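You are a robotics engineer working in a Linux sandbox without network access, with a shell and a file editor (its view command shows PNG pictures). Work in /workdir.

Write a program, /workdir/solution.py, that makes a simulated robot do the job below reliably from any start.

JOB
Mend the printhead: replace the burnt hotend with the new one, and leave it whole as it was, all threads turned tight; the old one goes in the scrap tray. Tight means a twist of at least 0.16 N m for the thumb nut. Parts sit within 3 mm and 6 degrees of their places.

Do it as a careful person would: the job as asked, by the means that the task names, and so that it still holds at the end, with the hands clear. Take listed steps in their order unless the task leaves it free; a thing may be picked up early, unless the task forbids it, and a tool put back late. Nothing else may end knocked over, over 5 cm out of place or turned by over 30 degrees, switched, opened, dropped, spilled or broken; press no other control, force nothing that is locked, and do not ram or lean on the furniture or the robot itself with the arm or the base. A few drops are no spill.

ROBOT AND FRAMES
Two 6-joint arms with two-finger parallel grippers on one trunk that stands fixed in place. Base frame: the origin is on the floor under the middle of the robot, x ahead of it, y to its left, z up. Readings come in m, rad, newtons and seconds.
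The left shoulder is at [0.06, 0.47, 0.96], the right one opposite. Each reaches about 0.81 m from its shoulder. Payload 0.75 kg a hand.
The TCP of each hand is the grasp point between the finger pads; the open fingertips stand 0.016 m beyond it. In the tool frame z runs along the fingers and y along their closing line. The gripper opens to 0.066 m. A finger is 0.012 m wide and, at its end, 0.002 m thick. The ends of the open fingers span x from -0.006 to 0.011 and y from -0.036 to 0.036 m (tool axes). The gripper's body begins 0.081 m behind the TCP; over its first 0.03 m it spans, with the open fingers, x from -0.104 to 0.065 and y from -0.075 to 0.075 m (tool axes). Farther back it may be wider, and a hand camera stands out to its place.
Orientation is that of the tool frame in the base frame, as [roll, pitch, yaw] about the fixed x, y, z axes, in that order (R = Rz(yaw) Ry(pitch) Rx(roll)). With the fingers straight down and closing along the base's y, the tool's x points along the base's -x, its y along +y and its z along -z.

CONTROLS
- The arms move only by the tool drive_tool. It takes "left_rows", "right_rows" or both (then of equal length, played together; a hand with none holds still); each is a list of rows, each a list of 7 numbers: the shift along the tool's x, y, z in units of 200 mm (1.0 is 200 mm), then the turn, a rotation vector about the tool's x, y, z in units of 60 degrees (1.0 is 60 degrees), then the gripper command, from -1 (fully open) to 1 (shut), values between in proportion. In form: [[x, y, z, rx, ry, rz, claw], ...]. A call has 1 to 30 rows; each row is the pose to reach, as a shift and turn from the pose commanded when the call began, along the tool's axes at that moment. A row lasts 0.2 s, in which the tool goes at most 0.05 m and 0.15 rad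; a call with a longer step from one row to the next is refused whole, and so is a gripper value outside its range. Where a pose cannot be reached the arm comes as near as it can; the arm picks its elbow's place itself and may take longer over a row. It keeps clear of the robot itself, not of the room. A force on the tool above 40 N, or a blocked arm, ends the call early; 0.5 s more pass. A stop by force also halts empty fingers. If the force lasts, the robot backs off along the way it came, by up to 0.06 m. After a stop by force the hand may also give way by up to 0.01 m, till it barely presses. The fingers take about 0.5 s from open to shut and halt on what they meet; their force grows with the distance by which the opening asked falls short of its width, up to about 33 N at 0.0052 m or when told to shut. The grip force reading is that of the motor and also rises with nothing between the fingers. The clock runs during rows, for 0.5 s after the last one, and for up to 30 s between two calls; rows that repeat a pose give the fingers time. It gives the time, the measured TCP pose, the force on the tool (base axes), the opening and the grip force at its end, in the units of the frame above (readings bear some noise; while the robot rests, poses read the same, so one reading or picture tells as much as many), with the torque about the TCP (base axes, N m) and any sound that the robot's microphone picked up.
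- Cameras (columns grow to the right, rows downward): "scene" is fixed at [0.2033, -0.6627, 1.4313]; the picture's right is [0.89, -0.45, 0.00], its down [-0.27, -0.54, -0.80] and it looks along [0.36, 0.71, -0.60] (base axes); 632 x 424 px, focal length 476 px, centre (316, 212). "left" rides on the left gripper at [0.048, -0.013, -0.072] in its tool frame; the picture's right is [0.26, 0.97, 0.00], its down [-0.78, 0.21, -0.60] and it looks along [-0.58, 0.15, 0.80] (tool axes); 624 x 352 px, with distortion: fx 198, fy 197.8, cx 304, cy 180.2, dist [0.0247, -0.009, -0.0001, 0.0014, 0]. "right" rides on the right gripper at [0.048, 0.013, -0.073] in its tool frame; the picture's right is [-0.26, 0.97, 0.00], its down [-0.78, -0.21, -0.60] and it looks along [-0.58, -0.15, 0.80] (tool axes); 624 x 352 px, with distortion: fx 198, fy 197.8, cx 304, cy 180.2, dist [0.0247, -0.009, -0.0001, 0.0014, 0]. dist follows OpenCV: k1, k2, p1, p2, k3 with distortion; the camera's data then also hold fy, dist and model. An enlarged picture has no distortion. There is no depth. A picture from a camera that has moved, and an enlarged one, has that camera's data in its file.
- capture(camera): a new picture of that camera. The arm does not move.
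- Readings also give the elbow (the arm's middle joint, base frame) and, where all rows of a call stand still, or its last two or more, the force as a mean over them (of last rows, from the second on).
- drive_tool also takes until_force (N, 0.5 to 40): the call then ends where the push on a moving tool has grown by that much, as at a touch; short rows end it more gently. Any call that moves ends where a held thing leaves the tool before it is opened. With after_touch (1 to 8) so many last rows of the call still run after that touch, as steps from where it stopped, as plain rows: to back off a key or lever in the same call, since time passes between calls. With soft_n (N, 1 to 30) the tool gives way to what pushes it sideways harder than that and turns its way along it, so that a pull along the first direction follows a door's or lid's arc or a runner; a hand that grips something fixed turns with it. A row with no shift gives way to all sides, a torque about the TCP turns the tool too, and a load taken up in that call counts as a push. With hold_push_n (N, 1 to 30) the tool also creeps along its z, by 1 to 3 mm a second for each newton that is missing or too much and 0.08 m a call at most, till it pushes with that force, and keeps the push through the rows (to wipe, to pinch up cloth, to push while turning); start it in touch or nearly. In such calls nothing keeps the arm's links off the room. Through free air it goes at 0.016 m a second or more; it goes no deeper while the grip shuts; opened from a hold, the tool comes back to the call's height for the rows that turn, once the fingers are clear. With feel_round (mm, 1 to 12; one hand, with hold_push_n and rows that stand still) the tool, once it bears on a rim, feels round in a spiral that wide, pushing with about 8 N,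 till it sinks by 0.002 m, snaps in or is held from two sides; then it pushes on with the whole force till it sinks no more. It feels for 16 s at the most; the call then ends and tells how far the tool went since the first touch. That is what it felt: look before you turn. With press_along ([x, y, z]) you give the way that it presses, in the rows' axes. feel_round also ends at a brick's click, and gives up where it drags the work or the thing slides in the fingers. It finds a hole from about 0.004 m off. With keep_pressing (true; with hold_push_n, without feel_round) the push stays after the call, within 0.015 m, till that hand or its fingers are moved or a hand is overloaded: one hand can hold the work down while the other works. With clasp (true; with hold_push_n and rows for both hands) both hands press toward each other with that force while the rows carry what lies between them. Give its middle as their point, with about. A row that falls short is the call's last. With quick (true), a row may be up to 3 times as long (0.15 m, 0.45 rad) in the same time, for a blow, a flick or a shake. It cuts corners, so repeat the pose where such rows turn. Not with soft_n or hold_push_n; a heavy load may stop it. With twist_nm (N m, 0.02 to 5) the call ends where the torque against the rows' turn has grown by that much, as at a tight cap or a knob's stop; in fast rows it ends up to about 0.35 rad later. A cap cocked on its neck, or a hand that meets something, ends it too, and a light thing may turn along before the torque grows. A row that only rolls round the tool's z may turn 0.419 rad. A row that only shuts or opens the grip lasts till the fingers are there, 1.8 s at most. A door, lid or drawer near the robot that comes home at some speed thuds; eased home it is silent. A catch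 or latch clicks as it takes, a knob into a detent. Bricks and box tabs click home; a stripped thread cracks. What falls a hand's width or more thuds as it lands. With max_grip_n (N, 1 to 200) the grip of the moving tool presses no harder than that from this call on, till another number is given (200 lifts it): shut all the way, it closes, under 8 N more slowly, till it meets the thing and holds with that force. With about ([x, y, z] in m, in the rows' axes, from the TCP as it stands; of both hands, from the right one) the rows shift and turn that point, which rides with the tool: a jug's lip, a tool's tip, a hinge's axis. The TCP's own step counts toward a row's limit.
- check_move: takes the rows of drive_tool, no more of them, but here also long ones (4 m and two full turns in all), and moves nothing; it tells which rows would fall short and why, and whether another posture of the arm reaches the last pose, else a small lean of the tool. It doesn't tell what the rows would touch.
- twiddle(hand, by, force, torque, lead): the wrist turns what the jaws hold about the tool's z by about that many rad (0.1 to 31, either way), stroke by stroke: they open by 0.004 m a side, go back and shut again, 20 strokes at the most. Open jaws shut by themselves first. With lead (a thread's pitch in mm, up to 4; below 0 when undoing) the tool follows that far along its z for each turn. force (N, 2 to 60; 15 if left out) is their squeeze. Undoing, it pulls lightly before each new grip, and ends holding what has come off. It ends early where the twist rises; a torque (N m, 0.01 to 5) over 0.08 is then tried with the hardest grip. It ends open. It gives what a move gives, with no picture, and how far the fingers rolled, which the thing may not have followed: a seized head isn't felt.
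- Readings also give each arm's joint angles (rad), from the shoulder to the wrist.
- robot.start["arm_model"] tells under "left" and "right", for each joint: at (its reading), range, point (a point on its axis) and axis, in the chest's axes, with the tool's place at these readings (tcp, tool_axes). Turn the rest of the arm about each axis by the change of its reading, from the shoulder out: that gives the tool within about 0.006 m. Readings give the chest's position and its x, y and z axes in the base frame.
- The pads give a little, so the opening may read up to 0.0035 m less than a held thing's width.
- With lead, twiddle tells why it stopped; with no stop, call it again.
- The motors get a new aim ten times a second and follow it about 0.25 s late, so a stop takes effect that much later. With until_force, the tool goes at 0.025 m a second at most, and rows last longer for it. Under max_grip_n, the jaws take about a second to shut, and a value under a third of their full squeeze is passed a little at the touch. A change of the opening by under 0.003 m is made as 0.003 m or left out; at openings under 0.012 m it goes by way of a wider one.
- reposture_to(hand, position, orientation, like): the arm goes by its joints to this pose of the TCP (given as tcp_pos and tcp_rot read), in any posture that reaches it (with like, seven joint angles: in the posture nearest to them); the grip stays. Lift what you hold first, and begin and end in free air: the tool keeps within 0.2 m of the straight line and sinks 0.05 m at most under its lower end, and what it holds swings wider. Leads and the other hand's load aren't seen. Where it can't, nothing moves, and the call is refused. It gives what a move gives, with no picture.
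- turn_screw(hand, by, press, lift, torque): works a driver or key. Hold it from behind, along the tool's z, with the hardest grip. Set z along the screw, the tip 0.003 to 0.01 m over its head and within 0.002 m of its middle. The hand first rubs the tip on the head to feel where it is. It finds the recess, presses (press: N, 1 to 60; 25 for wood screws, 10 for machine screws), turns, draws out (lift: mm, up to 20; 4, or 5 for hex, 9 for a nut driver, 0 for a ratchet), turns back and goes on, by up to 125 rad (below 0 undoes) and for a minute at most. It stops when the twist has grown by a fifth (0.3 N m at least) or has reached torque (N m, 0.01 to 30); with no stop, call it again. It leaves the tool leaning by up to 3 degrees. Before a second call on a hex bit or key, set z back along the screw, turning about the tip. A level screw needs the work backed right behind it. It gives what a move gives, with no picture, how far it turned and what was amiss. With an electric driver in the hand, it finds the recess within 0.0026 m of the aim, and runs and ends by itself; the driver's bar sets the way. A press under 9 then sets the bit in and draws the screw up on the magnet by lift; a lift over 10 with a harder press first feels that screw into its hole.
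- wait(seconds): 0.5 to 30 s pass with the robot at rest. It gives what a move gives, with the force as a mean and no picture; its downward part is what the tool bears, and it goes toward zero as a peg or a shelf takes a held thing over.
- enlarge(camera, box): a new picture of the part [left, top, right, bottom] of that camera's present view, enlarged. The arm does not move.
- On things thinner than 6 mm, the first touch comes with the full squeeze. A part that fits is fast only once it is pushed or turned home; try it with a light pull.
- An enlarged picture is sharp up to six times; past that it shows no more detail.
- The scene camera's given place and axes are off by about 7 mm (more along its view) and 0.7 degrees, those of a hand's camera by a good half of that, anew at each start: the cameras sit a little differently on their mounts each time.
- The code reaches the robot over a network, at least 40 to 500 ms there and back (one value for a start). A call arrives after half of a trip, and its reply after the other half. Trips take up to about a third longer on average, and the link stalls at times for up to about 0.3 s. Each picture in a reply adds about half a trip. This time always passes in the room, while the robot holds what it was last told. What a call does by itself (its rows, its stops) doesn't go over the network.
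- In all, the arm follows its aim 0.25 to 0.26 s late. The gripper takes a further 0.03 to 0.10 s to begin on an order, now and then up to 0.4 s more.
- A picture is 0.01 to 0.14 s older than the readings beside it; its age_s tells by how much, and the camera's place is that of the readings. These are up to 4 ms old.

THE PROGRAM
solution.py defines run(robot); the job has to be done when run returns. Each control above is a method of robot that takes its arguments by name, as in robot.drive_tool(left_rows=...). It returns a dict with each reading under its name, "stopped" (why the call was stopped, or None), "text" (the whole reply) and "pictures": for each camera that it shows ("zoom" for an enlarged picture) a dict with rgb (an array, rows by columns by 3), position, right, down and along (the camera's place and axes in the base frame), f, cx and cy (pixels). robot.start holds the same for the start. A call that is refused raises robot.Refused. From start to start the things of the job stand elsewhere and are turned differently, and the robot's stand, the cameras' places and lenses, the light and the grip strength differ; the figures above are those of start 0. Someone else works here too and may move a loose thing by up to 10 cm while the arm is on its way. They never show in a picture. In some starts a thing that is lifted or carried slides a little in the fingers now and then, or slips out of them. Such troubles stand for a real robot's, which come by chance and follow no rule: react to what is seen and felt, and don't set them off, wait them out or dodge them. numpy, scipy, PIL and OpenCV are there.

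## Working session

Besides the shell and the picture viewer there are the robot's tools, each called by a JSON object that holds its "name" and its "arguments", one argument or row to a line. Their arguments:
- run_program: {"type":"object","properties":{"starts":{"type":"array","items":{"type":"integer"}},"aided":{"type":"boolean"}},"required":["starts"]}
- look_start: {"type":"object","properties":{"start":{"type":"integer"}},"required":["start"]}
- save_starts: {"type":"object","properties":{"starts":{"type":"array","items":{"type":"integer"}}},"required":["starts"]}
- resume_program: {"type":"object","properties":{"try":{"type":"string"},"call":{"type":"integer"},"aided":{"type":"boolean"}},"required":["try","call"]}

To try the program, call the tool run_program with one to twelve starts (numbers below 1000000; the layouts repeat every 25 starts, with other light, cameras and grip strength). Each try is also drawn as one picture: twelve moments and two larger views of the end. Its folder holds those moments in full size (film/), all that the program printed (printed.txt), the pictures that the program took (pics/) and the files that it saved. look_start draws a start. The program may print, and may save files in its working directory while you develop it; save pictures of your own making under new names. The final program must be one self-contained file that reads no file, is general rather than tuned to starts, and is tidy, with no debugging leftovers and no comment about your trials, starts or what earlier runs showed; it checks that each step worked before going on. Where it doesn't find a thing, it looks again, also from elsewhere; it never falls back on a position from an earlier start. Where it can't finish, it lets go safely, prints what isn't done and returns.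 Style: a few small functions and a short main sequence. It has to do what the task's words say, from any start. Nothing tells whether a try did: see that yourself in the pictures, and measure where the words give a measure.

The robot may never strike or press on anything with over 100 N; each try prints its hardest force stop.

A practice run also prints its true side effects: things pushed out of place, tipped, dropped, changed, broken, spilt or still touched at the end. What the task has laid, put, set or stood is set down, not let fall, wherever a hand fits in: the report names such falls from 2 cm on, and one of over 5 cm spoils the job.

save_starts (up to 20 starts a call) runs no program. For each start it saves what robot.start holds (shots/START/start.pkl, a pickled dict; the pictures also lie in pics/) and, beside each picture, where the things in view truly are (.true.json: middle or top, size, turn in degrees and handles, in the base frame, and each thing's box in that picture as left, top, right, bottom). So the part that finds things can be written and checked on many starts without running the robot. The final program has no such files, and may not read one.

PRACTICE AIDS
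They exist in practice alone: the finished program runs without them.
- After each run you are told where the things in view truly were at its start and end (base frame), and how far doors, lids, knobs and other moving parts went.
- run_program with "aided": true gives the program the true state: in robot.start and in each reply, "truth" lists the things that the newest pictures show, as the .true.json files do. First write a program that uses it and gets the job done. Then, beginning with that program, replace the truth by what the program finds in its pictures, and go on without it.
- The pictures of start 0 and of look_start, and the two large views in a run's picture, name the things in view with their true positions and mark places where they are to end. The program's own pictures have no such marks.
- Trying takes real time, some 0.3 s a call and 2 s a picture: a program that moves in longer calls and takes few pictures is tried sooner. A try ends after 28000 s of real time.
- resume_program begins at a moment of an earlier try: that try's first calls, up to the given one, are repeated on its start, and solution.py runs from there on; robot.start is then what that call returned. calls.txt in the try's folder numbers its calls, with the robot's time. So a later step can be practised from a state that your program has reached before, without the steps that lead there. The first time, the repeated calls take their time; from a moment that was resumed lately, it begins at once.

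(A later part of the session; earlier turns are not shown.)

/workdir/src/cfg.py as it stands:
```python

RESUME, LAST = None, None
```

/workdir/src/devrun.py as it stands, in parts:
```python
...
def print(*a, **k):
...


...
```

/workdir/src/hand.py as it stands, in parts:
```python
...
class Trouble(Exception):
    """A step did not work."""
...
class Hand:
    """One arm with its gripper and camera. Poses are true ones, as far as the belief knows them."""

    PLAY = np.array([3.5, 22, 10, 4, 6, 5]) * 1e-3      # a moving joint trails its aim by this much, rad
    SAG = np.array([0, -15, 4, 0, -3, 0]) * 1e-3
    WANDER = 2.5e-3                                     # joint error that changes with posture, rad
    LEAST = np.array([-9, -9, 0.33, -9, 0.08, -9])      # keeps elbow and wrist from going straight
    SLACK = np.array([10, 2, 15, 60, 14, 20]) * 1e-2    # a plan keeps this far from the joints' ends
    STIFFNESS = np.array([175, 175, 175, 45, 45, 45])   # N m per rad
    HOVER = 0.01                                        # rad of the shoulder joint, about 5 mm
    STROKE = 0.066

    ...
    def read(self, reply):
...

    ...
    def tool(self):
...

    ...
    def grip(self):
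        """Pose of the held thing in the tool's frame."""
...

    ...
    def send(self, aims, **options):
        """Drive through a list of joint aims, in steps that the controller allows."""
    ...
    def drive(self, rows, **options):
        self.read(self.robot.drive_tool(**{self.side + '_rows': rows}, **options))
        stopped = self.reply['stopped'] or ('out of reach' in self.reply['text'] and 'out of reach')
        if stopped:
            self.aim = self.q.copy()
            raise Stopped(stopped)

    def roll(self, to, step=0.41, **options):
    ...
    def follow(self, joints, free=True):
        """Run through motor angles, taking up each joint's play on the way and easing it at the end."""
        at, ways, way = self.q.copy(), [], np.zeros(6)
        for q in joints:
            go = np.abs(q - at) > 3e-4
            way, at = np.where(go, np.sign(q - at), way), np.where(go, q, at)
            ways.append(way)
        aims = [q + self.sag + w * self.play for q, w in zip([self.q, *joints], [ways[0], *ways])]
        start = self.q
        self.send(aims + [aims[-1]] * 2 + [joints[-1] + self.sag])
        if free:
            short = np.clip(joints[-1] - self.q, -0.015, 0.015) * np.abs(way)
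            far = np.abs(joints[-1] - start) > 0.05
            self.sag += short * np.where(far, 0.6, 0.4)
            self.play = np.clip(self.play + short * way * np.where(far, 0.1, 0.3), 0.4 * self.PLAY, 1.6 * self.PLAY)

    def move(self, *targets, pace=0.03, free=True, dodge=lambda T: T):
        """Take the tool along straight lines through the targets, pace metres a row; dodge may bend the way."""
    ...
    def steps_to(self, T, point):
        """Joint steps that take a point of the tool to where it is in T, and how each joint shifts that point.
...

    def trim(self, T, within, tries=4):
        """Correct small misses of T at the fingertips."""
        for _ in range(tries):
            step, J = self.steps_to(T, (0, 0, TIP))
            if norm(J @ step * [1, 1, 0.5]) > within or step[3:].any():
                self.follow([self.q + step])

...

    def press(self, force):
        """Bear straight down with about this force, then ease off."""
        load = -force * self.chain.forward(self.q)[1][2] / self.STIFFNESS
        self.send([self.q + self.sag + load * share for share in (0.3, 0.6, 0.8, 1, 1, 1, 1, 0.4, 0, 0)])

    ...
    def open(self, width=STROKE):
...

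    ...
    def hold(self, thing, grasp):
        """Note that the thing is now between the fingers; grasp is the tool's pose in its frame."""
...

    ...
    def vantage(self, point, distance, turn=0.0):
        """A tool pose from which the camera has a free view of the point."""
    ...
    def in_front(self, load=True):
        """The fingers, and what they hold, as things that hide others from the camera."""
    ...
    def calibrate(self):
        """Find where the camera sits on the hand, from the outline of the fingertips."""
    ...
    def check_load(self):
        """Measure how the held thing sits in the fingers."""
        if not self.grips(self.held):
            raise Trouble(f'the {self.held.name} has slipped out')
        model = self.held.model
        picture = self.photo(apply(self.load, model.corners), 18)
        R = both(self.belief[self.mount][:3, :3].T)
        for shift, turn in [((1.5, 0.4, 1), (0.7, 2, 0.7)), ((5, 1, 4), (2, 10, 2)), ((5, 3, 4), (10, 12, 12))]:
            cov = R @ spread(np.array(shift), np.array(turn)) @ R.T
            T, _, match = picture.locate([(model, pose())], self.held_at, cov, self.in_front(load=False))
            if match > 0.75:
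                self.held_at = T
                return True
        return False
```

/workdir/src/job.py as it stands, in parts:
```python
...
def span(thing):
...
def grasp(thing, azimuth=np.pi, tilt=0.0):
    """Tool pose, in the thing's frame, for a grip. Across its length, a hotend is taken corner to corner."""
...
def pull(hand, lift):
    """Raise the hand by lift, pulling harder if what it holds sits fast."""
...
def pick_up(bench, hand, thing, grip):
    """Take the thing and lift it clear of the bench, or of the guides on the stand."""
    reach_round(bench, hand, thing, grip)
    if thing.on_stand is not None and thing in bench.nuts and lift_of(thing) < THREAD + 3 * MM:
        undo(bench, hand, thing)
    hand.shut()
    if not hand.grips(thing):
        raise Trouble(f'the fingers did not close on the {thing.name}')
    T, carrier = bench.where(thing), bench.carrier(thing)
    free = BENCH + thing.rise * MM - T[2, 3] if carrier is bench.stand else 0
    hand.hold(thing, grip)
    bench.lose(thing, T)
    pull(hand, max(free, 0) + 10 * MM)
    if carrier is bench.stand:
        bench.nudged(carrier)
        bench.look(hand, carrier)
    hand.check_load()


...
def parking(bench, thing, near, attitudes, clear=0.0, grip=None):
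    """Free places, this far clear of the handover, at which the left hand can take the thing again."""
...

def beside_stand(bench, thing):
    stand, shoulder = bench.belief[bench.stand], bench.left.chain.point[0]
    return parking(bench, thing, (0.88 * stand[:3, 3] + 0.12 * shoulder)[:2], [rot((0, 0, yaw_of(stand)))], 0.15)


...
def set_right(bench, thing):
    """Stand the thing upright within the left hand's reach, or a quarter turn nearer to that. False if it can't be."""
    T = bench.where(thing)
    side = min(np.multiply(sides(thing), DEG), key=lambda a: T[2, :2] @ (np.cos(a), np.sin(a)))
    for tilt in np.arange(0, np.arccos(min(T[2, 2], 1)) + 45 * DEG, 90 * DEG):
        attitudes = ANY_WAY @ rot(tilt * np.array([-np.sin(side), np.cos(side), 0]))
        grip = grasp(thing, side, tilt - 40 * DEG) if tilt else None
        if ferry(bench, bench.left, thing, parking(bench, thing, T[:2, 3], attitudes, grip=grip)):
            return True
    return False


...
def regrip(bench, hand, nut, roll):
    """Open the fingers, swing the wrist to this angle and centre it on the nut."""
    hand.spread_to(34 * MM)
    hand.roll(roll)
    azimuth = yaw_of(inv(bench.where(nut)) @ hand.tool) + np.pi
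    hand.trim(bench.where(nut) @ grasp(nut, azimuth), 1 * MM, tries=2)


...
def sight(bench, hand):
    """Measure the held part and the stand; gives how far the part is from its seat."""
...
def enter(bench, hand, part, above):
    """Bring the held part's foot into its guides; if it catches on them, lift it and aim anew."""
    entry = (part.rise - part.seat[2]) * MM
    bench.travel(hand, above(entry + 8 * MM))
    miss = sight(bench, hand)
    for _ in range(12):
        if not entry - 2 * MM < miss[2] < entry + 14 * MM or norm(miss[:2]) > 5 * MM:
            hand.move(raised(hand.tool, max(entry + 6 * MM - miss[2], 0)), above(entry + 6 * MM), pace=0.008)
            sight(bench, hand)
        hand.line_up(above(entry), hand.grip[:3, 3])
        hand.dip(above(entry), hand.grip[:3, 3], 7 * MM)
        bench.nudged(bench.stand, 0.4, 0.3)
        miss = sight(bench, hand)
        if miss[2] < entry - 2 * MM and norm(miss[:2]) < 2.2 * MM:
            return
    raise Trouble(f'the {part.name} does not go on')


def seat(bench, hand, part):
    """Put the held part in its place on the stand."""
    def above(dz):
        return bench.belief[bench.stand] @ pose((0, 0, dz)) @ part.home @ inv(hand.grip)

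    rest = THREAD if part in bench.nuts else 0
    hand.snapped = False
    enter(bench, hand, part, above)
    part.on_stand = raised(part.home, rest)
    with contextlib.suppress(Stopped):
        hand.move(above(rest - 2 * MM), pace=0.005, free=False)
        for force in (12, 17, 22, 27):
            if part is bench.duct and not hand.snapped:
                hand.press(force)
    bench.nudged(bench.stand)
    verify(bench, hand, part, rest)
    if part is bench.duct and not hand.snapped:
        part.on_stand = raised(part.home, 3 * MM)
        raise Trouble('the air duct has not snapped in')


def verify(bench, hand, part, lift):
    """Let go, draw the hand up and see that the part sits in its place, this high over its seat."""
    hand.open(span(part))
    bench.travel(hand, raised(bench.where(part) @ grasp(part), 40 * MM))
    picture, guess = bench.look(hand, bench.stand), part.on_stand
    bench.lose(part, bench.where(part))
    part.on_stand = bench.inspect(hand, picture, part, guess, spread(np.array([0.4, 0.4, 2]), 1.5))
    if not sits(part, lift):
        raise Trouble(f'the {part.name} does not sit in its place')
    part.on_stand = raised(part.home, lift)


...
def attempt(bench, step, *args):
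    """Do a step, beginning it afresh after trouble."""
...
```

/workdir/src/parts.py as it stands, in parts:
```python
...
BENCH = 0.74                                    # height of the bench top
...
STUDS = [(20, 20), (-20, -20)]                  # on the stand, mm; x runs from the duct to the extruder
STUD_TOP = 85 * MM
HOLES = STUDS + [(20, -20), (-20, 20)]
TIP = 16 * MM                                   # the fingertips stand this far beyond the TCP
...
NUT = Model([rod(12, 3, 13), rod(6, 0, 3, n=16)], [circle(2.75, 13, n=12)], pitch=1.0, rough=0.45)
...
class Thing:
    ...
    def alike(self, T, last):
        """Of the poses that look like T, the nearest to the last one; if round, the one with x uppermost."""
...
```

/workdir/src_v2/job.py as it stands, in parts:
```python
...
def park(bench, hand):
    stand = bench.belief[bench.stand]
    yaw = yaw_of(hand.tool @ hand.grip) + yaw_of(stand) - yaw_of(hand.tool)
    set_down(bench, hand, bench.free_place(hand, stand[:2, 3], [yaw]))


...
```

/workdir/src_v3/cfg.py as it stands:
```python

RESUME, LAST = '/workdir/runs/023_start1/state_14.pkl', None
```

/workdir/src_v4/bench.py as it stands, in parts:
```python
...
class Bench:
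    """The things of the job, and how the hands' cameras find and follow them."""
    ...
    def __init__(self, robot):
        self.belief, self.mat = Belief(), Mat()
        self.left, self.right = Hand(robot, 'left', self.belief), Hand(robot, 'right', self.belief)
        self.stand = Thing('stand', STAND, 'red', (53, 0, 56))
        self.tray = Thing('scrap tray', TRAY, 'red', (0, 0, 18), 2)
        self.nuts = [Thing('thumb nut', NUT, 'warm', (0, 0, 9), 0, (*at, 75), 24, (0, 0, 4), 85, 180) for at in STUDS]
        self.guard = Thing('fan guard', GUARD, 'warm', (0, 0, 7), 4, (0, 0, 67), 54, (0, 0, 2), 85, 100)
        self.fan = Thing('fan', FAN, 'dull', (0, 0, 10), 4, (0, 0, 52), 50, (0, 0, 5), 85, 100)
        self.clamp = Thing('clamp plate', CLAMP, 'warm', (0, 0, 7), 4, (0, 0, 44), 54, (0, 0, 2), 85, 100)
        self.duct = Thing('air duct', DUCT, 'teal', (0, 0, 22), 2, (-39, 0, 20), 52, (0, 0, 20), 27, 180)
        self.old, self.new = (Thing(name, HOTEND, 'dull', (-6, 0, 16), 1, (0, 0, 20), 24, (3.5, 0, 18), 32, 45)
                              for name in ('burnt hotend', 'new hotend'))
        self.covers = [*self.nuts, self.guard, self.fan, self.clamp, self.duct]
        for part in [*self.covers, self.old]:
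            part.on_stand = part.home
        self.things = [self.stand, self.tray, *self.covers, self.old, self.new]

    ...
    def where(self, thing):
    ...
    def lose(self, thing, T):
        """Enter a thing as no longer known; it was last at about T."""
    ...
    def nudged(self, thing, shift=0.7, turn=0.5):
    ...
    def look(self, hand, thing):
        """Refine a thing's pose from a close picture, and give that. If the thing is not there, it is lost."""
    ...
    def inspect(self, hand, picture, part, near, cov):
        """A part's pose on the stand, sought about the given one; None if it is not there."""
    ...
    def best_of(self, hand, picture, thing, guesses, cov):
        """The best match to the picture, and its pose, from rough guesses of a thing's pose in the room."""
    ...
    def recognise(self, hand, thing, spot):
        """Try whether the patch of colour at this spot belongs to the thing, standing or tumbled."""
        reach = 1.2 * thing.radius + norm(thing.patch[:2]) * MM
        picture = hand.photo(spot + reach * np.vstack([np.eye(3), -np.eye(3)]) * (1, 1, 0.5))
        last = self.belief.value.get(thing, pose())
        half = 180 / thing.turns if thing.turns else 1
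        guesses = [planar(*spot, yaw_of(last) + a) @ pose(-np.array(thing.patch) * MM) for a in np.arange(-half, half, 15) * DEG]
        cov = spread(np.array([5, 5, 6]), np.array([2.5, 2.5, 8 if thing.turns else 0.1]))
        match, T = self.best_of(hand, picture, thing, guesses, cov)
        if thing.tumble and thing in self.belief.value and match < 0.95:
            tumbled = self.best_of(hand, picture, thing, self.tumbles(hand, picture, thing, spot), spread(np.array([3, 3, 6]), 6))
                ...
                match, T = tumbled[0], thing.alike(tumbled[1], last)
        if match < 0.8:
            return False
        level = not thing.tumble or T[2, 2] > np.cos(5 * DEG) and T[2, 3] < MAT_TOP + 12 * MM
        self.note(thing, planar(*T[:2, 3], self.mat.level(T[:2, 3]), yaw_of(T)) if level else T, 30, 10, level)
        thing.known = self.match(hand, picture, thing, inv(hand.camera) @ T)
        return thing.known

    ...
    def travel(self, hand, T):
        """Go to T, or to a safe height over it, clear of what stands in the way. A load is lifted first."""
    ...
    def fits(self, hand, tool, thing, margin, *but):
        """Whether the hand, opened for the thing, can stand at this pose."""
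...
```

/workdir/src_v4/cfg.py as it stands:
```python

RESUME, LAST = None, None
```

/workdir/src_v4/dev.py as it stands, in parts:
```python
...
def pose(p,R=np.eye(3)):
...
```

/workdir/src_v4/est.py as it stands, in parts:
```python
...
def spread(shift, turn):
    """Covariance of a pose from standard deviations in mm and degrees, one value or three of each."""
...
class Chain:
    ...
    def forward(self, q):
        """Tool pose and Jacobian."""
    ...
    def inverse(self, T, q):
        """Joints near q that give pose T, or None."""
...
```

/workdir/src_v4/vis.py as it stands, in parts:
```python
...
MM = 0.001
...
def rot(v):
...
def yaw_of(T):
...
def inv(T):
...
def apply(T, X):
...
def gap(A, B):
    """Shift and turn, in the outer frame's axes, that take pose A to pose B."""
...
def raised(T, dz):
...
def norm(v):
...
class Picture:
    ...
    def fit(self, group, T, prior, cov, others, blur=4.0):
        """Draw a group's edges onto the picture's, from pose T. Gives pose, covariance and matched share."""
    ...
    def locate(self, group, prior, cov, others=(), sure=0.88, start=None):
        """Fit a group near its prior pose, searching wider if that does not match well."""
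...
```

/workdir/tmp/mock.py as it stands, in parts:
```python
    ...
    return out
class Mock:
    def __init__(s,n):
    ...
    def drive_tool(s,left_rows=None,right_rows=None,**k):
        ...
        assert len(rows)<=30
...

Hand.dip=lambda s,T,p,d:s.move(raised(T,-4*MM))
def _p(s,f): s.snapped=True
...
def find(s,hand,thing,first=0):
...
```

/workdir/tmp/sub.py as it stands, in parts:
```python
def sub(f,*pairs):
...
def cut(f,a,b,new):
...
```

View /workdir/tmp/a.png

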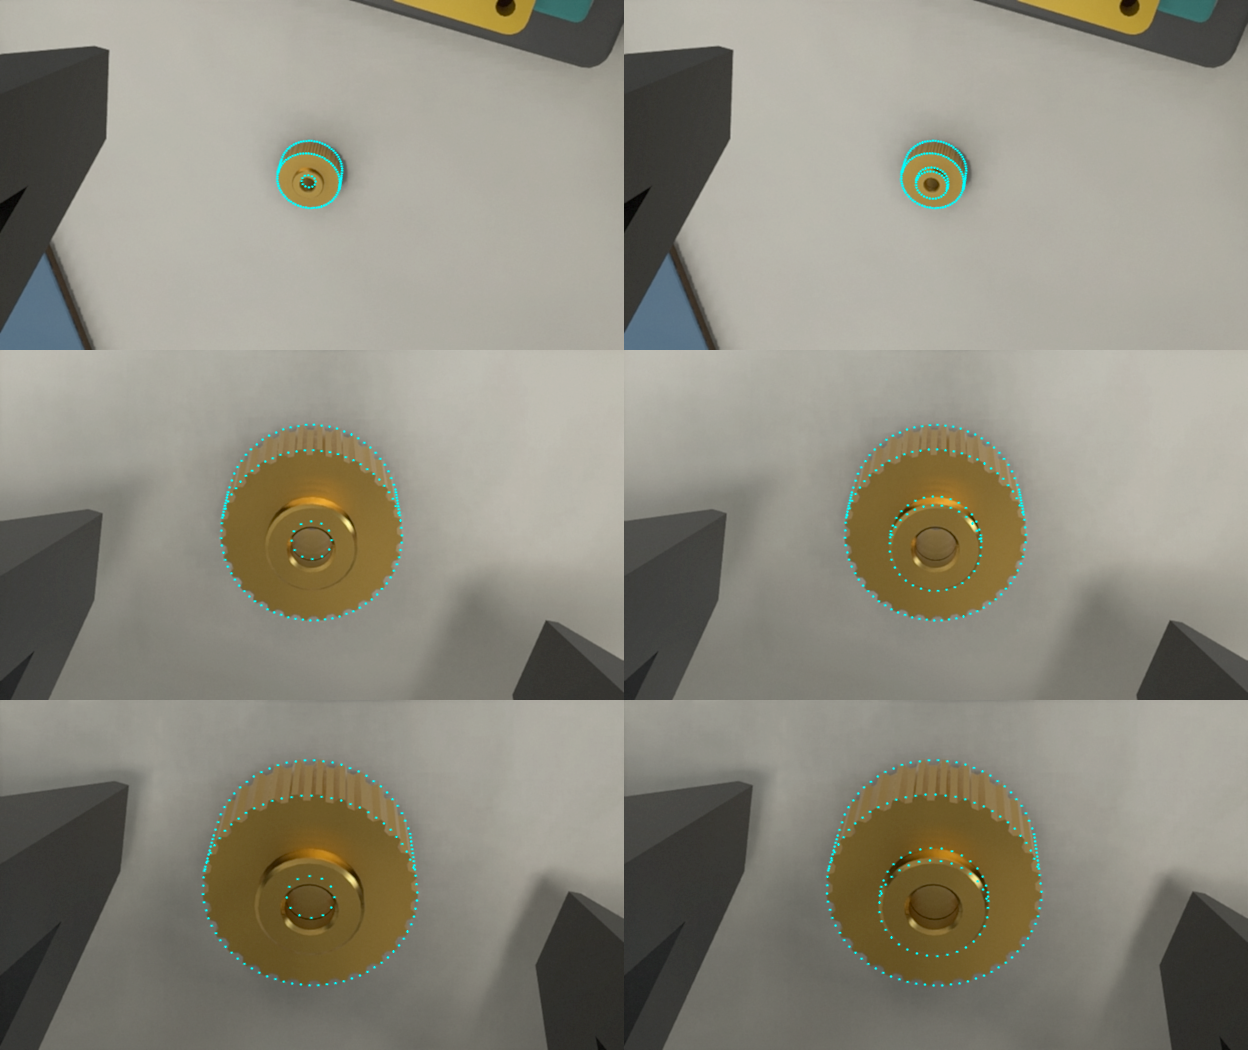

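```bash
cd /workdir && cp -r src src_v5 && cat > tmp/e1.py <<'E'
from sub import *
sub('hand',
("self.sag += short * np.where(far, 0.6, 0.4)","self.sag += short * np.where(far, 0.5, 0.25)"),
("self.play = np.clip(self.play + short * way * np.where(far, 0.1, 0.3), 0.4 * self.PLAY, 1.6 * self.PLAY)",
 "self.play = np.clip(self.play + 0.12 * short * way, 0.4 * self.PLAY, 1.4 * self.PLAY)"),
("PLAY = np.array([3.5, 22, 10, 4, 6, 5])","PLAY = np.array([3.5, 21, 7, 4, 6, 5])"),
("""        self.read(self.robot.drive_tool(**{self.side + '_rows': rows}, **options))
""","""        try:
            self.read(self.robot.drive_tool(**{self.side + '_rows': rows}, **options))
        except self.robot.Refused as refusal:
            self.aim = self.chain.inverse(self.reading, self.q)
            raise Trouble(refusal) from None
"""))
sub('hand',("self.aim = self.chain.inverse(self.reading, self.q)","self.aim = self.q.copy()"))
cut('hand','    def trim(self','    def press(self','''    def trim(self, T, within):
        """Correct small misses of T at the fingertips; the longer that takes, the more is let pass."""
        for count in range(9):
            step, J = self.steps_to(T, (0, 0, TIP))
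            if norm(J @ step * [1, 1, 0.5]) < within + 0.25 * MM * count and (count > 2 or not step[3:].any()):
                return
            self.follow([self.q + step])

    def line_up(self, T, point):
        """Hover so that a dip of the shoulder joint alone takes a point of the tool to where it is in T."""
        for count in range(11):
            step, J = self.steps_to(T, point)
            step[1] = 0 if self.HOVER / 2 < step[1] < 2.5 * self.HOVER else step[1] - self.HOVER
            sideways = norm((J - np.outer(J[:, 1], J[2] / J[2, 1])).T) * np.abs(step)
            if norm(sideways) < (0.5 + 0.06 * count) * MM and not step[1] and not step[3:].any():
                return True
            step[:3] *= (sideways[:3] > 0.25 * MM) | (np.arange(3) == 1)
            self.follow([self.q + step])
        return False

    def dip(self, T, point, depth):
        """Lower the point this far below its place in T, by the shoulder joint alone; gives how deep it got."""
        step, J = self.steps_to(T, point)
        rest, down = self.aim, np.eye(6)[1]
        start = self.q[1] + self.sag[1] + self.play[1] - rest[1]
        self.send([rest + down * (start + (step[1] - depth / J[2, 1]) * t) for t in (0, 0.35, 0.7, 1, 1)])
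        return (apply(T, point) - apply(self.tool, point))[2]

    def bearing(self, force):
        """What has to be added to the aims for the tool to bear straight down with this force."""
        return -force * self.chain.forward(self.q)[1][2] / self.STIFFNESS

    def jiggle(self):
        """Bear down lightly and wobble, so that a part that has caught on its guides slips in."""
        base = self.q + self.sag + self.bearing(5) + (0, self.play[1] + 0.006, 0, 0, 0, 0)
        phase = np.arange(16) * 2 * np.pi / 5
        wobble = np.c_[6 * np.sin(phase), 0 * phase, 9 * np.cos(phase), 0 * phase, 0 * phase, 20 * np.sin(1.5 * phase)]
        self.send([*(base + wobble * 1e-3), base])

''')
sub('hand',("""        load = -force * self.chain.forward(self.q)[1][2] / self.STIFFNESS
        self.send([self.q + self.sag + load * share for""","""        self.send([self.q + self.sag + self.bearing(force * share) for"""))
cut('hand',"        for shift, turn in [((1.5, 0.4, 1)",None,'''        fits = []
        for shift, turn in [((1.5, 0.4, 1), (0.7, 2, 0.7)), ((5, 1, 4), (2, 10, 2)), ((5, 3, 4), (10, 12, 12))]:
            cov = R @ spread(np.array(shift), np.array(turn)) @ R.T
            T, _, match = picture.locate([(model, pose())], self.held_at, cov, self.in_front(load=False))
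            fits.append((match - 0.02 * len(fits), T))
            if match > 0.85:
                break
        match, T = max(fits, key=lambda fit: fit[0])
        if match > 0.75:
            self.held_at = T
''')
sub('bench',(", 85, 180)",", 84, 180)"),(", 85, 100)",", 84, 100)"),
("""        if match < 0.8:
            return False
""","""        if match < 0.8:
            return False
        if thing.model is NUT:                          # turned over, it shows the same edges and its collar too
            over = self.best_of(hand, picture, thing, [T @ pose((0, 0, 16 * MM), rot((np.pi, 0, 0)))], spread(1, 2))
            T = thing.alike(over[1], last) if T[2, 2] > 0.8 and over[0] > match - 0.12 else T
"""))
sub('parts',("STUD_TOP = 85 * MM\n",""))
sub('job',
("hand.trim(bench.where(nut) @ grasp(nut, azimuth), 1 * MM, tries=2)","hand.trim(bench.where(nut) @ grasp(nut, azimuth), 1 * MM)"),
("    hand.hold(thing, grip)\n","    hand.hold(thing, grip @ pose(apply(inv(T @ grip), hand.tool[:3, 3]) * (1, 0, 1)))\n"),
("parking(bench, thing, T[:2, 3], attitudes, grip=grip)","parking(bench, thing, nearer(bench, T, 0.3), attitudes, grip=grip)"),
("""    stand, shoulder = bench.belief[bench.stand], bench.left.chain.point[0]
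    return parking(bench, thing, (0.88 * stand[:3, 3] + 0.12 * shoulder)[:2], [rot((0, 0, yaw_of(stand)))], 0.15)
""","""    stand = bench.belief[bench.stand]
    return parking(bench, thing, nearer(bench, stand, 0.12), [rot((0, 0, yaw_of(stand)))], 0.15)
"""),
("def beside_stand(","""def nearer(bench, T, share):
    \"\"\"The place this share of the way from T to the left shoulder.\"\"\"
    return (T[:3, 3] + share * (bench.left.chain.point[0] - T[:3, 3]))[:2]


def beside_stand("""),
("""        hand.line_up(above(entry), hand.grip[:3, 3])
        hand.dip(above(entry), hand.grip[:3, 3], 7 * MM)
        bench.nudged(bench.stand, 0.4, 0.3)
        miss = sight(bench, hand)
        if miss[2] < entry - 2 * MM and""","""        if hand.line_up(above(entry), hand.grip[:3, 3]):
            if hand.dip(above(entry), hand.grip[:3, 3], 7 * MM) < 3 * MM:
                hand.jiggle()
            bench.nudged(bench.stand, 0.4, 0.3)
        miss = sight(bench, hand)
        if miss[2] < entry - 2 * MM and"""),
("for force in (12, 17, 22, 27):","for force in (12, 17, 22, 27, 32):"),
("""    hand.open(span(part))
    bench.travel(hand, raised(bench.where(part) @ grasp(part), 40 * MM))
    picture, guess = bench.look(hand, bench.stand), part.on_stand
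    bench.lose(part, bench.where(part))
    part.on_stand = bench.inspect(hand, picture, part, guess, spread(np.array([0.4, 0.4, 2]), 1.5))
""","""    guess, T = part.on_stand, bench.where(part)
    try:
        hand.open(span(part))
        bench.travel(hand, raised(T @ grasp(part), 40 * MM))
        picture = bench.look(hand, bench.stand)
    finally:
        bench.lose(part, T)
    part.on_stand = bench.inspect(hand, picture, part, guess, spread(np.array([0.4, 0.4, 2]), 1.5))
"""))
E
PYTHONPATH=tmp python3 tmp/e1.py && grep -n "STUD_TOP\|check_load()" src/*.py | grep -v "^src/x" ; cat >> src/devrun.py <<'E'


_jg = Hand.jiggle
def _j(self):
    a = self.tool; q0 = self.q.copy(); _jg(self)
    print('  jiggle', self.robot.n, self.held.name, gap(a, self.tool)[:3] * 1e3, 'dq', ((self.q - q0) * 1e3).round(1))
Hand.jiggle = _j
E
sed -i 's/^    print(f"  load {self.robot.n} {self.held.name} {FITS\[-1\]\[.match.\]:.2f}"/    print(f"  load {self.robot.n} {self.held.name} {max(f['"'match'"'] for f in FITS[-3:] if f['"'call'"'] == self.robot.n):.2f}"/' src/devrun.py; grep -n '"  load' src/devrun.py
cat > src/x15.py <<'E'


def drill(bench, hand, part, n):
    def above(dz):
        return bench.belief[bench.stand] @ pose((0, 0, dz)) @ part.home @ inv(hand.grip)
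    for k in range(n):
        print('> drill', k, hand.robot.n)
        enter(bench, hand, part, above)
        pull(hand, 14 * MM)
        hand.move(raised(hand.tool, 0.02) @ pose(np.random.uniform(-0.03, 0.03, 3) * (1, 1, 0)))


def main(robot):
    bench = Bench(robot); hand = bench.left
    bench.travel(hand, hand.vantage(np.r_[0.56, 0.52, BENCH], 0.28)); hand.calibrate()
    bench.find(hand, bench.stand)
    for turn in (-0.8, 1.2):
        bench.travel(hand, hand.vantage(apply(bench.belief[bench.stand], (0, 0, 0.04)), 0.22, turn)); bench.look(hand, bench.stand)
    attempt(bench, take_off, bench.nuts[0])
    attempt(bench, take_off, bench.nuts[1])
    for part in (bench.guard, bench.fan, bench.clamp):
        pick_up(bench, hand, part, grasp(part))
        drill(bench, hand, part, 4)
        attempt(bench, take_off, part)
    builtins.print('DONE', robot.n, robot.time)
E
./b.sh src/devrun.py src/cfg.py src/x15.py && (cd tmp && python3 mock.py 2>&1 | cut -c1-220)
```

```text
src/job.py:75:    hand.check_load()
src/job.py:82:    hand.check_load()
src/job.py:264:    hand.check_load()
107:    print(f"  load {self.robot.n} {self.held.name} {max(f['match'] for f in FITS[-3:] if f['call'] == self.robot.n):.2f}", d[:3] * 1000, d[3:] / DEG, 'open', self.opening)
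Traceback (most recent call last):
  File "/workdir/tmp/mock.py", line 62, in <module>
    step(b,*a)
    ~~~~^^^^^^
  File "<string>", line 1493, in put_on
  File "<string>", line 1399, in seat
  File "<string>", line 1383, in enter
TypeError: '<' not supported between instances of 'NoneType' and 'float'
```

```bash
cd /workdir && sed -i 's/^Hand.dip=lambda s,T,p,d:s.move(raised(T,-4\*MM))/Hand.dip=lambda s,T,p,d:s.move(raised(T,-4*MM)) or 0.004/' tmp/mock.py && sed -i "s/self.start=pickle/XX/; s/^class Mock:/class Mock:\n    Refused=KeyboardInterrupt/" tmp/mock.py && (cd tmp && python3 mock.py 2>&1 | cut -c1-220)
```

```text
0 [0.48 0.37] (43, 49) (49, 48) (59, 38) (45, 23) (48, 55) (56, 47) (48, 6) [48.  6.] r tilt 25 az 0 [66.  5.] l tilt 45 az 244 [53. 19.] l tilt 0 az 0 511 213 8.5
1 [0.56 0.35] (43, 36) (46, 40) (49, 47) (45, 29) (58, 47) (50, 23) (49, 6) [49.  6.] r tilt 25 az 0 [66.  6.] l tilt 45 az 244 [49. 11.] l tilt 0 az 0 511 214 15.6
2 no truth
3 [0.49 0.31] (43, 41) (49, 43) (59, 37) (45, 48) (57, 45) (54, 20) (49, 6) [49.  6.] r tilt 25 az 356 [66.  5.] l tilt 45 az 244 [49. 10.] l tilt 0 az 0 510 213 15.9
4 [0.46 0.29] (43, 40) (50, 40) (57, 32) (46, 46) (58, 24) (56, 38) (48, 6) [48.  6.] r tilt 25 az 0 [65.  4.] l tilt 45 az 244 [48.  8.] l tilt 0 az 0 511 214 16.1
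5 [0.57 0.29] (45, 34) (46, 29) (49, 41) (57, 41) (51, 49) (46, 25) (49, 6) [49.  6.] r tilt 30 az 0 [66.  7.] l tilt 45 az 244 [49. 10.] l tilt 0 az 0 515 215 14.5
6 [0.5  0.31] (45, 42) (52, 42) (46, 49) (60, 34) (60, 43) (61, 28) (48, 6) [48.  6.] r tilt 25 az 0 [65.  4.] l tilt 45 az 244 [48.  8.] l tilt 0 az 0 512 214 16.3
7 [0.58 0.32] (47, 37) (47, 32) (51, 43) (45, 24) (61, 44) (54, 48) (49, 6) [49.  6.] r tilt 30 az 0 [67.  9.] l tilt 35 az 240 [49. 13.] l tilt 0 az 0 518 215 8.5
8 [0.57 0.37] (45, 35) (45, 40) (49, 47) (49, 29) (57, 51) (46, 52) (47, 6) [47.  6.] r tilt 25 az 0 [64.  2.] l tilt 50 az 244 [47. 16.] l tilt 0 az 0 528 216 7.2
9 [0.51 0.31] (43, 40) (47, 43) (56, 43) (58, 22) (50, 50) (61, 37) (49, 6) [49.  6.] r tilt 30 az 0 [66.  6.] l tilt 45 az 244 [49. 10.] l tilt 0 az 0 511 214 13.9
10 [0.53 0.28] (44, 39) (43, 30) (52, 41) (60, 40) (48, 49) (64, 32) (47, 6) [47.  6.] r tilt 25 az 0 [64.  3.] l tilt 45 az 240 [47.  6.] l tilt 0 az 0 513 214 12.6
11 [0.51 0.36] (43, 45) (43, 30) (50, 50) (45, 23) (61, 42) (58, 47) (48, 6) [48.  6.] r tilt 25 az 0 [65.  4.] l tilt 45 az 244 [50. 17.] l tilt 0 az 0 519 215 8.3
12 [0.47 0.37] (43, 49) (49, 47) (57, 32) (45, 22) (57, 47) (47, 53) (47, 6) [47.  6.] r tilt 25 az 0 [65.  5.] l tilt 40 az 244 [53. 19.] l tilt 0 az 0 511 213 7.6
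13 [0.5 0.3] (45, 41) (51, 41) (46, 48) (58, 41) (62, 33) (61, 27) (48, 6) [48.  6.] r tilt 25 az 0 [65.  4.] l tilt 45 az 244 [48.  8.] l tilt 0 az 0 511 214 14.8
14 [0.49 0.31] (43, 41) (49, 43) (58, 40) (45, 48) (61, 33) (53, 20) (49, 6) [49.  6.] r tilt 30 az 0 [66.  5.] l tilt 45 az 244 [49.  9.] l tilt 0 az 0 507 213 14.5
15 [0.48 0.41] (43, 52) (43, 30) (56, 49) (50, 54) (50, 26) (56, 32) (48, 6) [48.  6.] r tilt 25 az 0 [65.  3.] l tilt 45 az 240 [47. 17.] l tilt 0 az 0 530 216 6.9
16 [0.53 0.4 ] (43, 50) (43, 32) (51, 52) (47, 25) (64, 41) (59, 50) (49, 6) [49.  6.] r tilt 30 az 0 [66.  4.] l tilt 50 az 244 [51. 18.] l tilt 0 az 0 519 215 8.5
17 [0.51 0.3 ] (43, 38) (43, 22) (50, 43) (59, 37) (63, 31) (45, 47) (49, 6) [49.  6.] r tilt 25 az 0 [66.  6.] l tilt 40 az 240 [49.  9.] l tilt 0 az 0 512 214 13.1
18 [0.56 0.36] (44, 39) (48, 42) (50, 49) (46, 25) (60, 48) (54, 23) (47, 6) [47.  6.] r tilt 25 az 0 [65.  3.] l tilt 45 az 240 [47. 16.] l tilt 0 az 0 526 216 16.1
19 [0.58 0.39] (46, 44) (45, 39) (52, 49) (45, 31) (58, 54) (52, 27) (47, 6) [47.  6.] r tilt 25 az 0 [64.  4.] l tilt 40 az 240 [47. 17.] l tilt 0 az 0 526 216 6.7
20 [0.52 0.29] (49, 41) (43, 37) (57, 41) (46, 47) (63, 30) (56, 47) (48, 6) [48.  6.] r tilt 25 az 0 [65.  4.] l tilt 45 az 244 [48.  8.] l tilt 0 az 0 512 214 13.7
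21 [0.59 0.29] (47, 34) (48, 29) (52, 41) (45, 23) (62, 41) (45, 45) (48, 6) [48.  6.] r tilt 25 az 0 [65.  5.] l tilt 40 az 244 [48.  9.] l tilt 0 az 0 511 213 13.4
22 [0.56 0.38] (44, 36) (45, 41) (48, 30) (50, 48) (59, 51) (56, 25) (48, 6) [48.  6.] r tilt 25 az 0 [66.  5.] l tilt 45 az 244 [48. 19.] l tilt 0 az 0 520 215 9.4
23 [0.58 0.46] (45, 48) (49, 51) (46, 37) (53, 32) (64, 34) (52, 56) (47, 6) [47.  6.] r tilt 25 az 0 [64.  6.] l tilt 35 az 244 [47. 20.] l tilt 0 az 0 527 216 6.7
24 [0.51 0.35] (43, 44) (43, 29) (50, 49) (45, 23) (60, 43) (54, 23) (48, 6) [48.  6.] r tilt 25 az 0 [65.  6.] l tilt 40 az 244 [48. 10.] l tilt 0 az 0 511 213 10.4
```

{"name": "run_program", "arguments": {
  "starts": [6,8,9,11],
  "aided": true
}}

```text
start 6: the program ran to its end; ended at 470 s after 284 calls; force stops 0; side effects: none; picture: runs/028_start6/film.png
truly, at the start (base frame, m): print head stand middle [0.501, 0.302, 0.782], turned -84.0 degrees; new hotend middle [0.653, 0.049, 0.76], turned 92.0 degrees; clamp plate middle [0.5, 0.312, 0.788], turned -84.0 degrees; heat sink fan middle [0.5, 0.312, 0.799], turned -84.0 degrees; fan guard middle [0.5, 0.312, 0.811], turned -84.0 degrees; air duct middle [0.495, 0.35, 0.776], turned -84.0 degrees; thumb nut middle [0.522, 0.294, 0.821], turned -84.0 degrees; thumb nut middle [0.478, 0.329, 0.821], turned -84.0 degrees; scrap tray top [0.651, -0.333, 0.752], turned -90.0 degrees; print head board middle [0.582, -0.138, 0.744], turned -90.0 degrees
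truly, at the end (base frame, m): print head stand middle [0.499, 0.303, 0.782], turned -83.0 degrees; new hotend middle [0.653, 0.049, 0.76], turned 92.0 degrees; clamp plate middle [0.589, 0.415, 0.744], turned -83.0 degrees; heat sink fan middle [0.604, 0.334, 0.747], turned -83.0 degrees; fan guard middle [0.466, 0.487, 0.744], turned -84.0 degrees; air duct middle [0.493, 0.352, 0.776], turned -83.0 degrees; thumb nut middle [0.452, 0.421, 0.746], turned -51.0 degrees; thumb nut middle [0.514, 0.423, 0.746], turned -57.0 degrees; burnt hotend middle [0.497, 0.32, 0.772], turned 86.0 degrees; scrap tray top [0.651, -0.333, 0.752], turned -90.0 degrees; drop off tray middle [0.958, 0.47, 0.77], turned -90.0 degrees; print head board middle [0.582, -0.138, 0.744], turned -90.0 degrees
DONE 284 469.4

start 8: the program ran to its end; ended at 449 s after 265 calls; force stops 0; side effects: none; picture: runs/028_start8/film.png
truly, at the start (base frame, m): print head stand middle [0.579, 0.365, 0.782], turned -66.0 degrees; new hotend middle [0.644, 0.031, 0.76], turned 94.0 degrees; clamp plate middle [0.575, 0.374, 0.788], turned -66.0 degrees; heat sink fan middle [0.575, 0.374, 0.799], turned -66.0 degrees; fan guard middle [0.575, 0.374, 0.811], turned -66.0 degrees; air duct middle [0.559, 0.41, 0.776], turned -66.0 degrees; thumb nut middle [0.601, 0.364, 0.821], turned -66.0 degrees; thumb nut middle [0.548, 0.384, 0.821], turned -66.0 degrees; burnt hotend middle [0.572, 0.381, 0.772], turned 137.0 degrees; scrap tray top [0.656, -0.351, 0.752], turned -88.0 degrees; print head board middle [0.58, -0.158, 0.744], turned -88.0 degrees
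truly, at the end (base frame, m): print head stand middle [0.587, 0.365, 0.782], turned -66.0 degrees; new hotend middle [0.644, 0.031, 0.76], turned 94.0 degrees; clamp plate middle [0.593, 0.509, 0.744], turned -65.0 degrees; heat sink fan middle [0.509, 0.487, 0.747], turned -65.0 degrees; fan guard middle [0.482, 0.298, 0.744], turned -66.0 degrees; air duct middle [0.567, 0.409, 0.776], turned -66.0 degrees; thumb nut middle [0.448, 0.355, 0.746], turned -69.0 degrees; thumb nut middle [0.468, 0.434, 0.746], turned -28.0 degrees; burnt hotend middle [0.58, 0.38, 0.772], turned 116.0 degrees; scrap tray top [0.656, -0.351, 0.752], turned -88.0 degrees; drop off tray middle [0.958, 0.47, 0.77], turned -90.0 degrees; print head board middle [0.58, -0.158, 0.744], turned -88.0 degrees
DONE 265 448.6

start 9: the program ran to its end; ended at 494 s after 271 calls; force stops 0; side effects: none; picture: runs/028_start9/film.png
truly, at the start (base frame, m): print head stand middle [0.507, 0.298, 0.782], turned -127.0 degrees; new hotend middle [0.664, 0.068, 0.76], turned 91.0 degrees; clamp plate middle [0.513, 0.306, 0.788], turned -127.0 degrees; heat sink fan middle [0.513, 0.306, 0.799], turned -127.0 degrees; fan guard middle [0.513, 0.306, 0.811], turned -127.0 degrees; air duct middle [0.537, 0.337, 0.776], turned -127.0 degrees; thumb nut middle [0.517, 0.278, 0.821], turned -127.0 degrees; thumb nut middle [0.509, 0.334, 0.821], turned -127.0 degrees; scrap tray top [0.661, -0.314, 0.752], turned -90.0 degrees; print head board middle [0.592, -0.118, 0.744], turned -90.0 degrees
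truly, at the end (base frame, m): print head stand middle [0.506, 0.299, 0.782], turned -126.0 degrees; new hotend middle [0.664, 0.068, 0.76], turned 91.0 degrees; clamp plate middle [0.618, 0.381, 0.744], turned -126.0 degrees; heat sink fan middle [0.595, 0.237, 0.747], turned -126.0 degrees; fan guard middle [0.547, 0.43, 0.744], turned -126.0 degrees; air duct middle [0.535, 0.339, 0.776], turned -126.0 degrees; thumb nut middle [0.431, 0.407, 0.746], turned -134.0 degrees; thumb nut middle [0.473, 0.427, 0.746], turned -139.0 degrees; burnt hotend middle [0.516, 0.313, 0.772], turned 57.0 degrees; scrap tray top [0.661, -0.314, 0.752], turned -90.0 degrees; drop off tray middle [0.958, 0.47, 0.77], turned -90.0 degrees; print head board middle [0.592, -0.118, 0.744], turned -90.0 degrees
DONE 271 493.1

start 11: the program ran to its end; ended at 488 s after 249 calls; force stops 0; side effects: none; picture: runs/028_start11/film.png
truly, at the start (base frame, m): print head stand middle [0.517, 0.355, 0.782], turned -66.0 degrees; new hotend middle [0.651, 0.047, 0.76], turned 92.0 degrees; clamp plate middle [0.513, 0.364, 0.788], turned -66.0 degrees; heat sink fan middle [0.513, 0.364, 0.799], turned -66.0 degrees; fan guard middle [0.513, 0.364, 0.811], turned -66.0 degrees; air duct middle [0.497, 0.4, 0.776], turned -66.0 degrees; thumb nut middle [0.539, 0.354, 0.821], turned -66.0 degrees; thumb nut middle [0.487, 0.374, 0.821], turned -66.0 degrees; burnt hotend middle [0.51, 0.371, 0.772], turned 136.0 degrees; scrap tray top [0.654, -0.335, 0.752], turned -89.0 degrees; print head board middle [0.583, -0.141, 0.744], turned -89.0 degrees
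truly, at the end (base frame, m): print head stand middle [0.543, 0.391, 0.782], turned -63.0 degrees; new hotend middle [0.651, 0.047, 0.76], turned 92.0 degrees; clamp plate middle [0.621, 0.477, 0.744], turned -63.0 degrees; heat sink fan middle [0.5, 0.254, 0.747], turned -63.0 degrees; fan guard middle [0.501, 0.516, 0.744], turned -63.0 degrees; air duct middle [0.52, 0.435, 0.776], turned -63.0 degrees; thumb nut middle [0.456, 0.46, 0.746], turned -23.0 degrees; thumb nut middle [0.436, 0.281, 0.746], turned -29.0 degrees; burnt hotend middle [0.535, 0.407, 0.772], turned 121.0 degrees; scrap tray top [0.654, -0.335, 0.752], turned -89.0 degrees; drop off tray middle [0.958, 0.47, 0.77], turned -90.0 degrees; print head board middle [0.583, -0.141, 0.744], turned -89.0 degrees
DONE 249 487.2
```

```bash
cd /workdir && for s in 6 8 9 11; do echo S$s; grep "dip\|jiggle\|Trying\|drill\|  #" runs/028_start$s/log.txt | sed 's/  */ /g; s/ dq.*excess/ ex/; s/ dq.*//; s/> drill \([0-9]\).*/--/; s/before/b/; s/after \[[^]]*\]/a/; s/ fan guard/G/; s/ clamp plate/C/; s/ fan/F/' | tr '\n' ' ' | sed 's/--/\n/g' | cut -c1-330; echo; done
```

```text
S6

  dip 104G b [ 0.23 -0.56] h 8.7 a [-0.4 0.29 -5.57] ex 2 
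  dip 114G b [-0.18 0.37] h 7.4 a [-0.34 0.2 -5.35] ex 3 
  dip 123G b [-0.26 0.25] h 8.3 a [-0.4 0.22 -6.69] ex 1 
  dip 133G b [-0.41 0.23] h 5.9 a [-0.53 0.1 -1.08] ex 16  jiggle 134G [-0.95 0.36 -8.72] 
  dip 165F b [ 0.6 -0.16] h 6.5 a [-0.4 0.05 -4.49] ex 5 
  dip 174F b [-0.45 -0.16] h 10.0 a [-0.22 -0.34 -5.64] ex -2 
  dip 190F b [-0.77 -0.29] h 4.8 a [-0.14 -0.13 -3.54] ex 10 
  dip 201F b [0.32 0.1 ] h 9.8 a [ 1.62 -0.78 -0.15] ex 13  jiggle 202F [ 0.53 -0.46 -0.07]  dip 209F b [ 0.55 -0.13] h 5.1 a [-0.47 0.2 -4.68] ex 4 
  dip 240C b [0.19 0.2 ] h 7.2 a [-0.39 0.09 -3.48] ex 8 
  dip 253C b [0.33 0.57] h 6.7 a [-0.78 -0.03 -3.97] ex 5 
  dip 265C b [-0.04 -0.11] h 8.6 a [-0.13 0.14 -6.19] ex -1 
  dip 274C b [-0.38 0.12] h 6.0 a [-0.59 -0.16 -4.3 ] ex 8 

S8

  dip 106G b [-0.15 -0.49] h 8.9 a [-0.32 -0.21 -3.57] ex 5 
  dip 115G b [-0.39 -0.26] h 4.0 a [-0.16 0.01 -1.94] ex 9  jiggle 116G [-0.5 0.63 -9.09] 
  dip 127G b [ 0.28 -0.02] h 8.9 a [-0.24 0.08 -5.88] ex 1 
  dip 137G b [-0.56 -0.09] h 5.3 a [-0.46 0.12 -3.81] ex 9 
  dip 162F b [-0.27 0.07] h 5.5 a [-0.45 0.41 -5.27] ex 3 
  dip 171F b [0.01 0.25] h 5.5 a [-0.37 0.45 -3.65] ex 6 
  dip 181F b [ 0.12 -0.07] h 7.1 a [-0.79 0.27 -5.69] ex 4 
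  dip 192F b [0.07 0.64] h 4.8 a [-0.33 0.7 -4.76] ex 5 
  dip 218C b [-0.15 -0.08] h 6.8 a [-0.23 0.28 -5.43] ex 3 
  dip 228C b [-0.11 -0.41] h 10.7 a [-0.16 0.1 -5.58] ex 4 
  dip 239C b [0.56 0.11] h 7.3 a [ 0.9 -0.17 -0.12] ex 12  jiggle 240C [ -0.91 0.22 -14.16] 
  dip 255C b [-0.29 0.46] h 4.9 a [ 0.04 0.07 -3.09] ex 9 

S9

  dip 101G b [0.35 0.05] h 8.4 a [-0.28 0.03 -5.13] ex 3 
  dip 111G b [-0.21 0.54] h 5.1 a [-0.34 0.35 -4.48] ex 5 
  dip 122G b [ 0.29 -0.42] h 6.6 a [-0.21 0.25 -6.07] ex 0 
  dip 136G b [ 0.07 -0.07] h 5.3 a [ 0.38 -0.75 -0.5 ] ex 12  jiggle 137G [ -0.93 1.19 -11.04] 
  dip 163F b [-0.51 0.12] h 5.1 a [-0.49 0.09 -3.83] ex 7 
  dip 173F b [0.38 0.06] h 4.0 a [-0.47 0.32 -3.73] ex 7 
  dip 185F b [-0.06 0.24] h 11.0 a [-0.26 0.14 -5. ] ex 3 
  dip 199F b [ 0.53 -0.3 ] h 9.4 a [-0.35 0.14 -6.55] ex -1 
  dip 228C b [-0.7 -0.2] h 7.0 a [-0.85 -0.31 -4.63] ex 6 
  dip 238C b [0.04 0.17] h 4.5 a [-0.5 0.27 -5.64] ex 2 
  dip 249C b [ 0.23 -0.02] h 5.7 a [-0.77 0.25 -5.58] ex 3 
  dip 260C b [-0.1 0.12] h 7.9 a [-0.98 0.04 -2.96] ex 9  jiggle 261C [-0.43 0.49 -7.59] 

S11

  dip 93G b [ 0.2 -0.52] h 10.0 a [-0.31 0.54 -5.06] ex 5 
  dip 102G b [-0.13 -0.45] h 5.7 a [-0.32 0.33 -3.06] ex 8 
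  dip 112G b [ 0.36 -0.02] h 7.3 a [ 0.14 0.26 -5.34] ex 2 
  dip 122G b [-0.51 0.17] h 6.5 a [-0.27 0.53 -0.82] ex 15  jiggle 123G [-0.1 0.1 -7.1] 
  dip 147F b [ 0.4 -0.22] h 7.4 a [-0.2 0.32 -5.08] ex 3 
  dip 163F b [ 0.27 -0.27] h 6.2 a [-0.09 0.45 -4.58] ex 4 
  dip 172F b [ 0.19 -0.12] h 4.4 a [-0.03 0.26 -3.19] ex 6 
  dip 182F b [ 0.28 -0.1 ] h 9.3 a [-0.6 0.41 -3.9 ] ex 6 
  dip 209C b [ 0.36 -0.23] h 8.2 a [-0.22 0.36 -5.9 ] ex 2 
  dip 218C b [ 0.23 -0.23] h 8.0 a [-0.43 0.05 -6.65] ex 3 
  dip 229C b [0.21 0.35] h 7.2 a [-0.69 0.12 -5.39] ex 4 
  dip 239C b [-0.36 -0.32] h 6.8 a [-0.37 -0.42 -3.35] ex 8 
```

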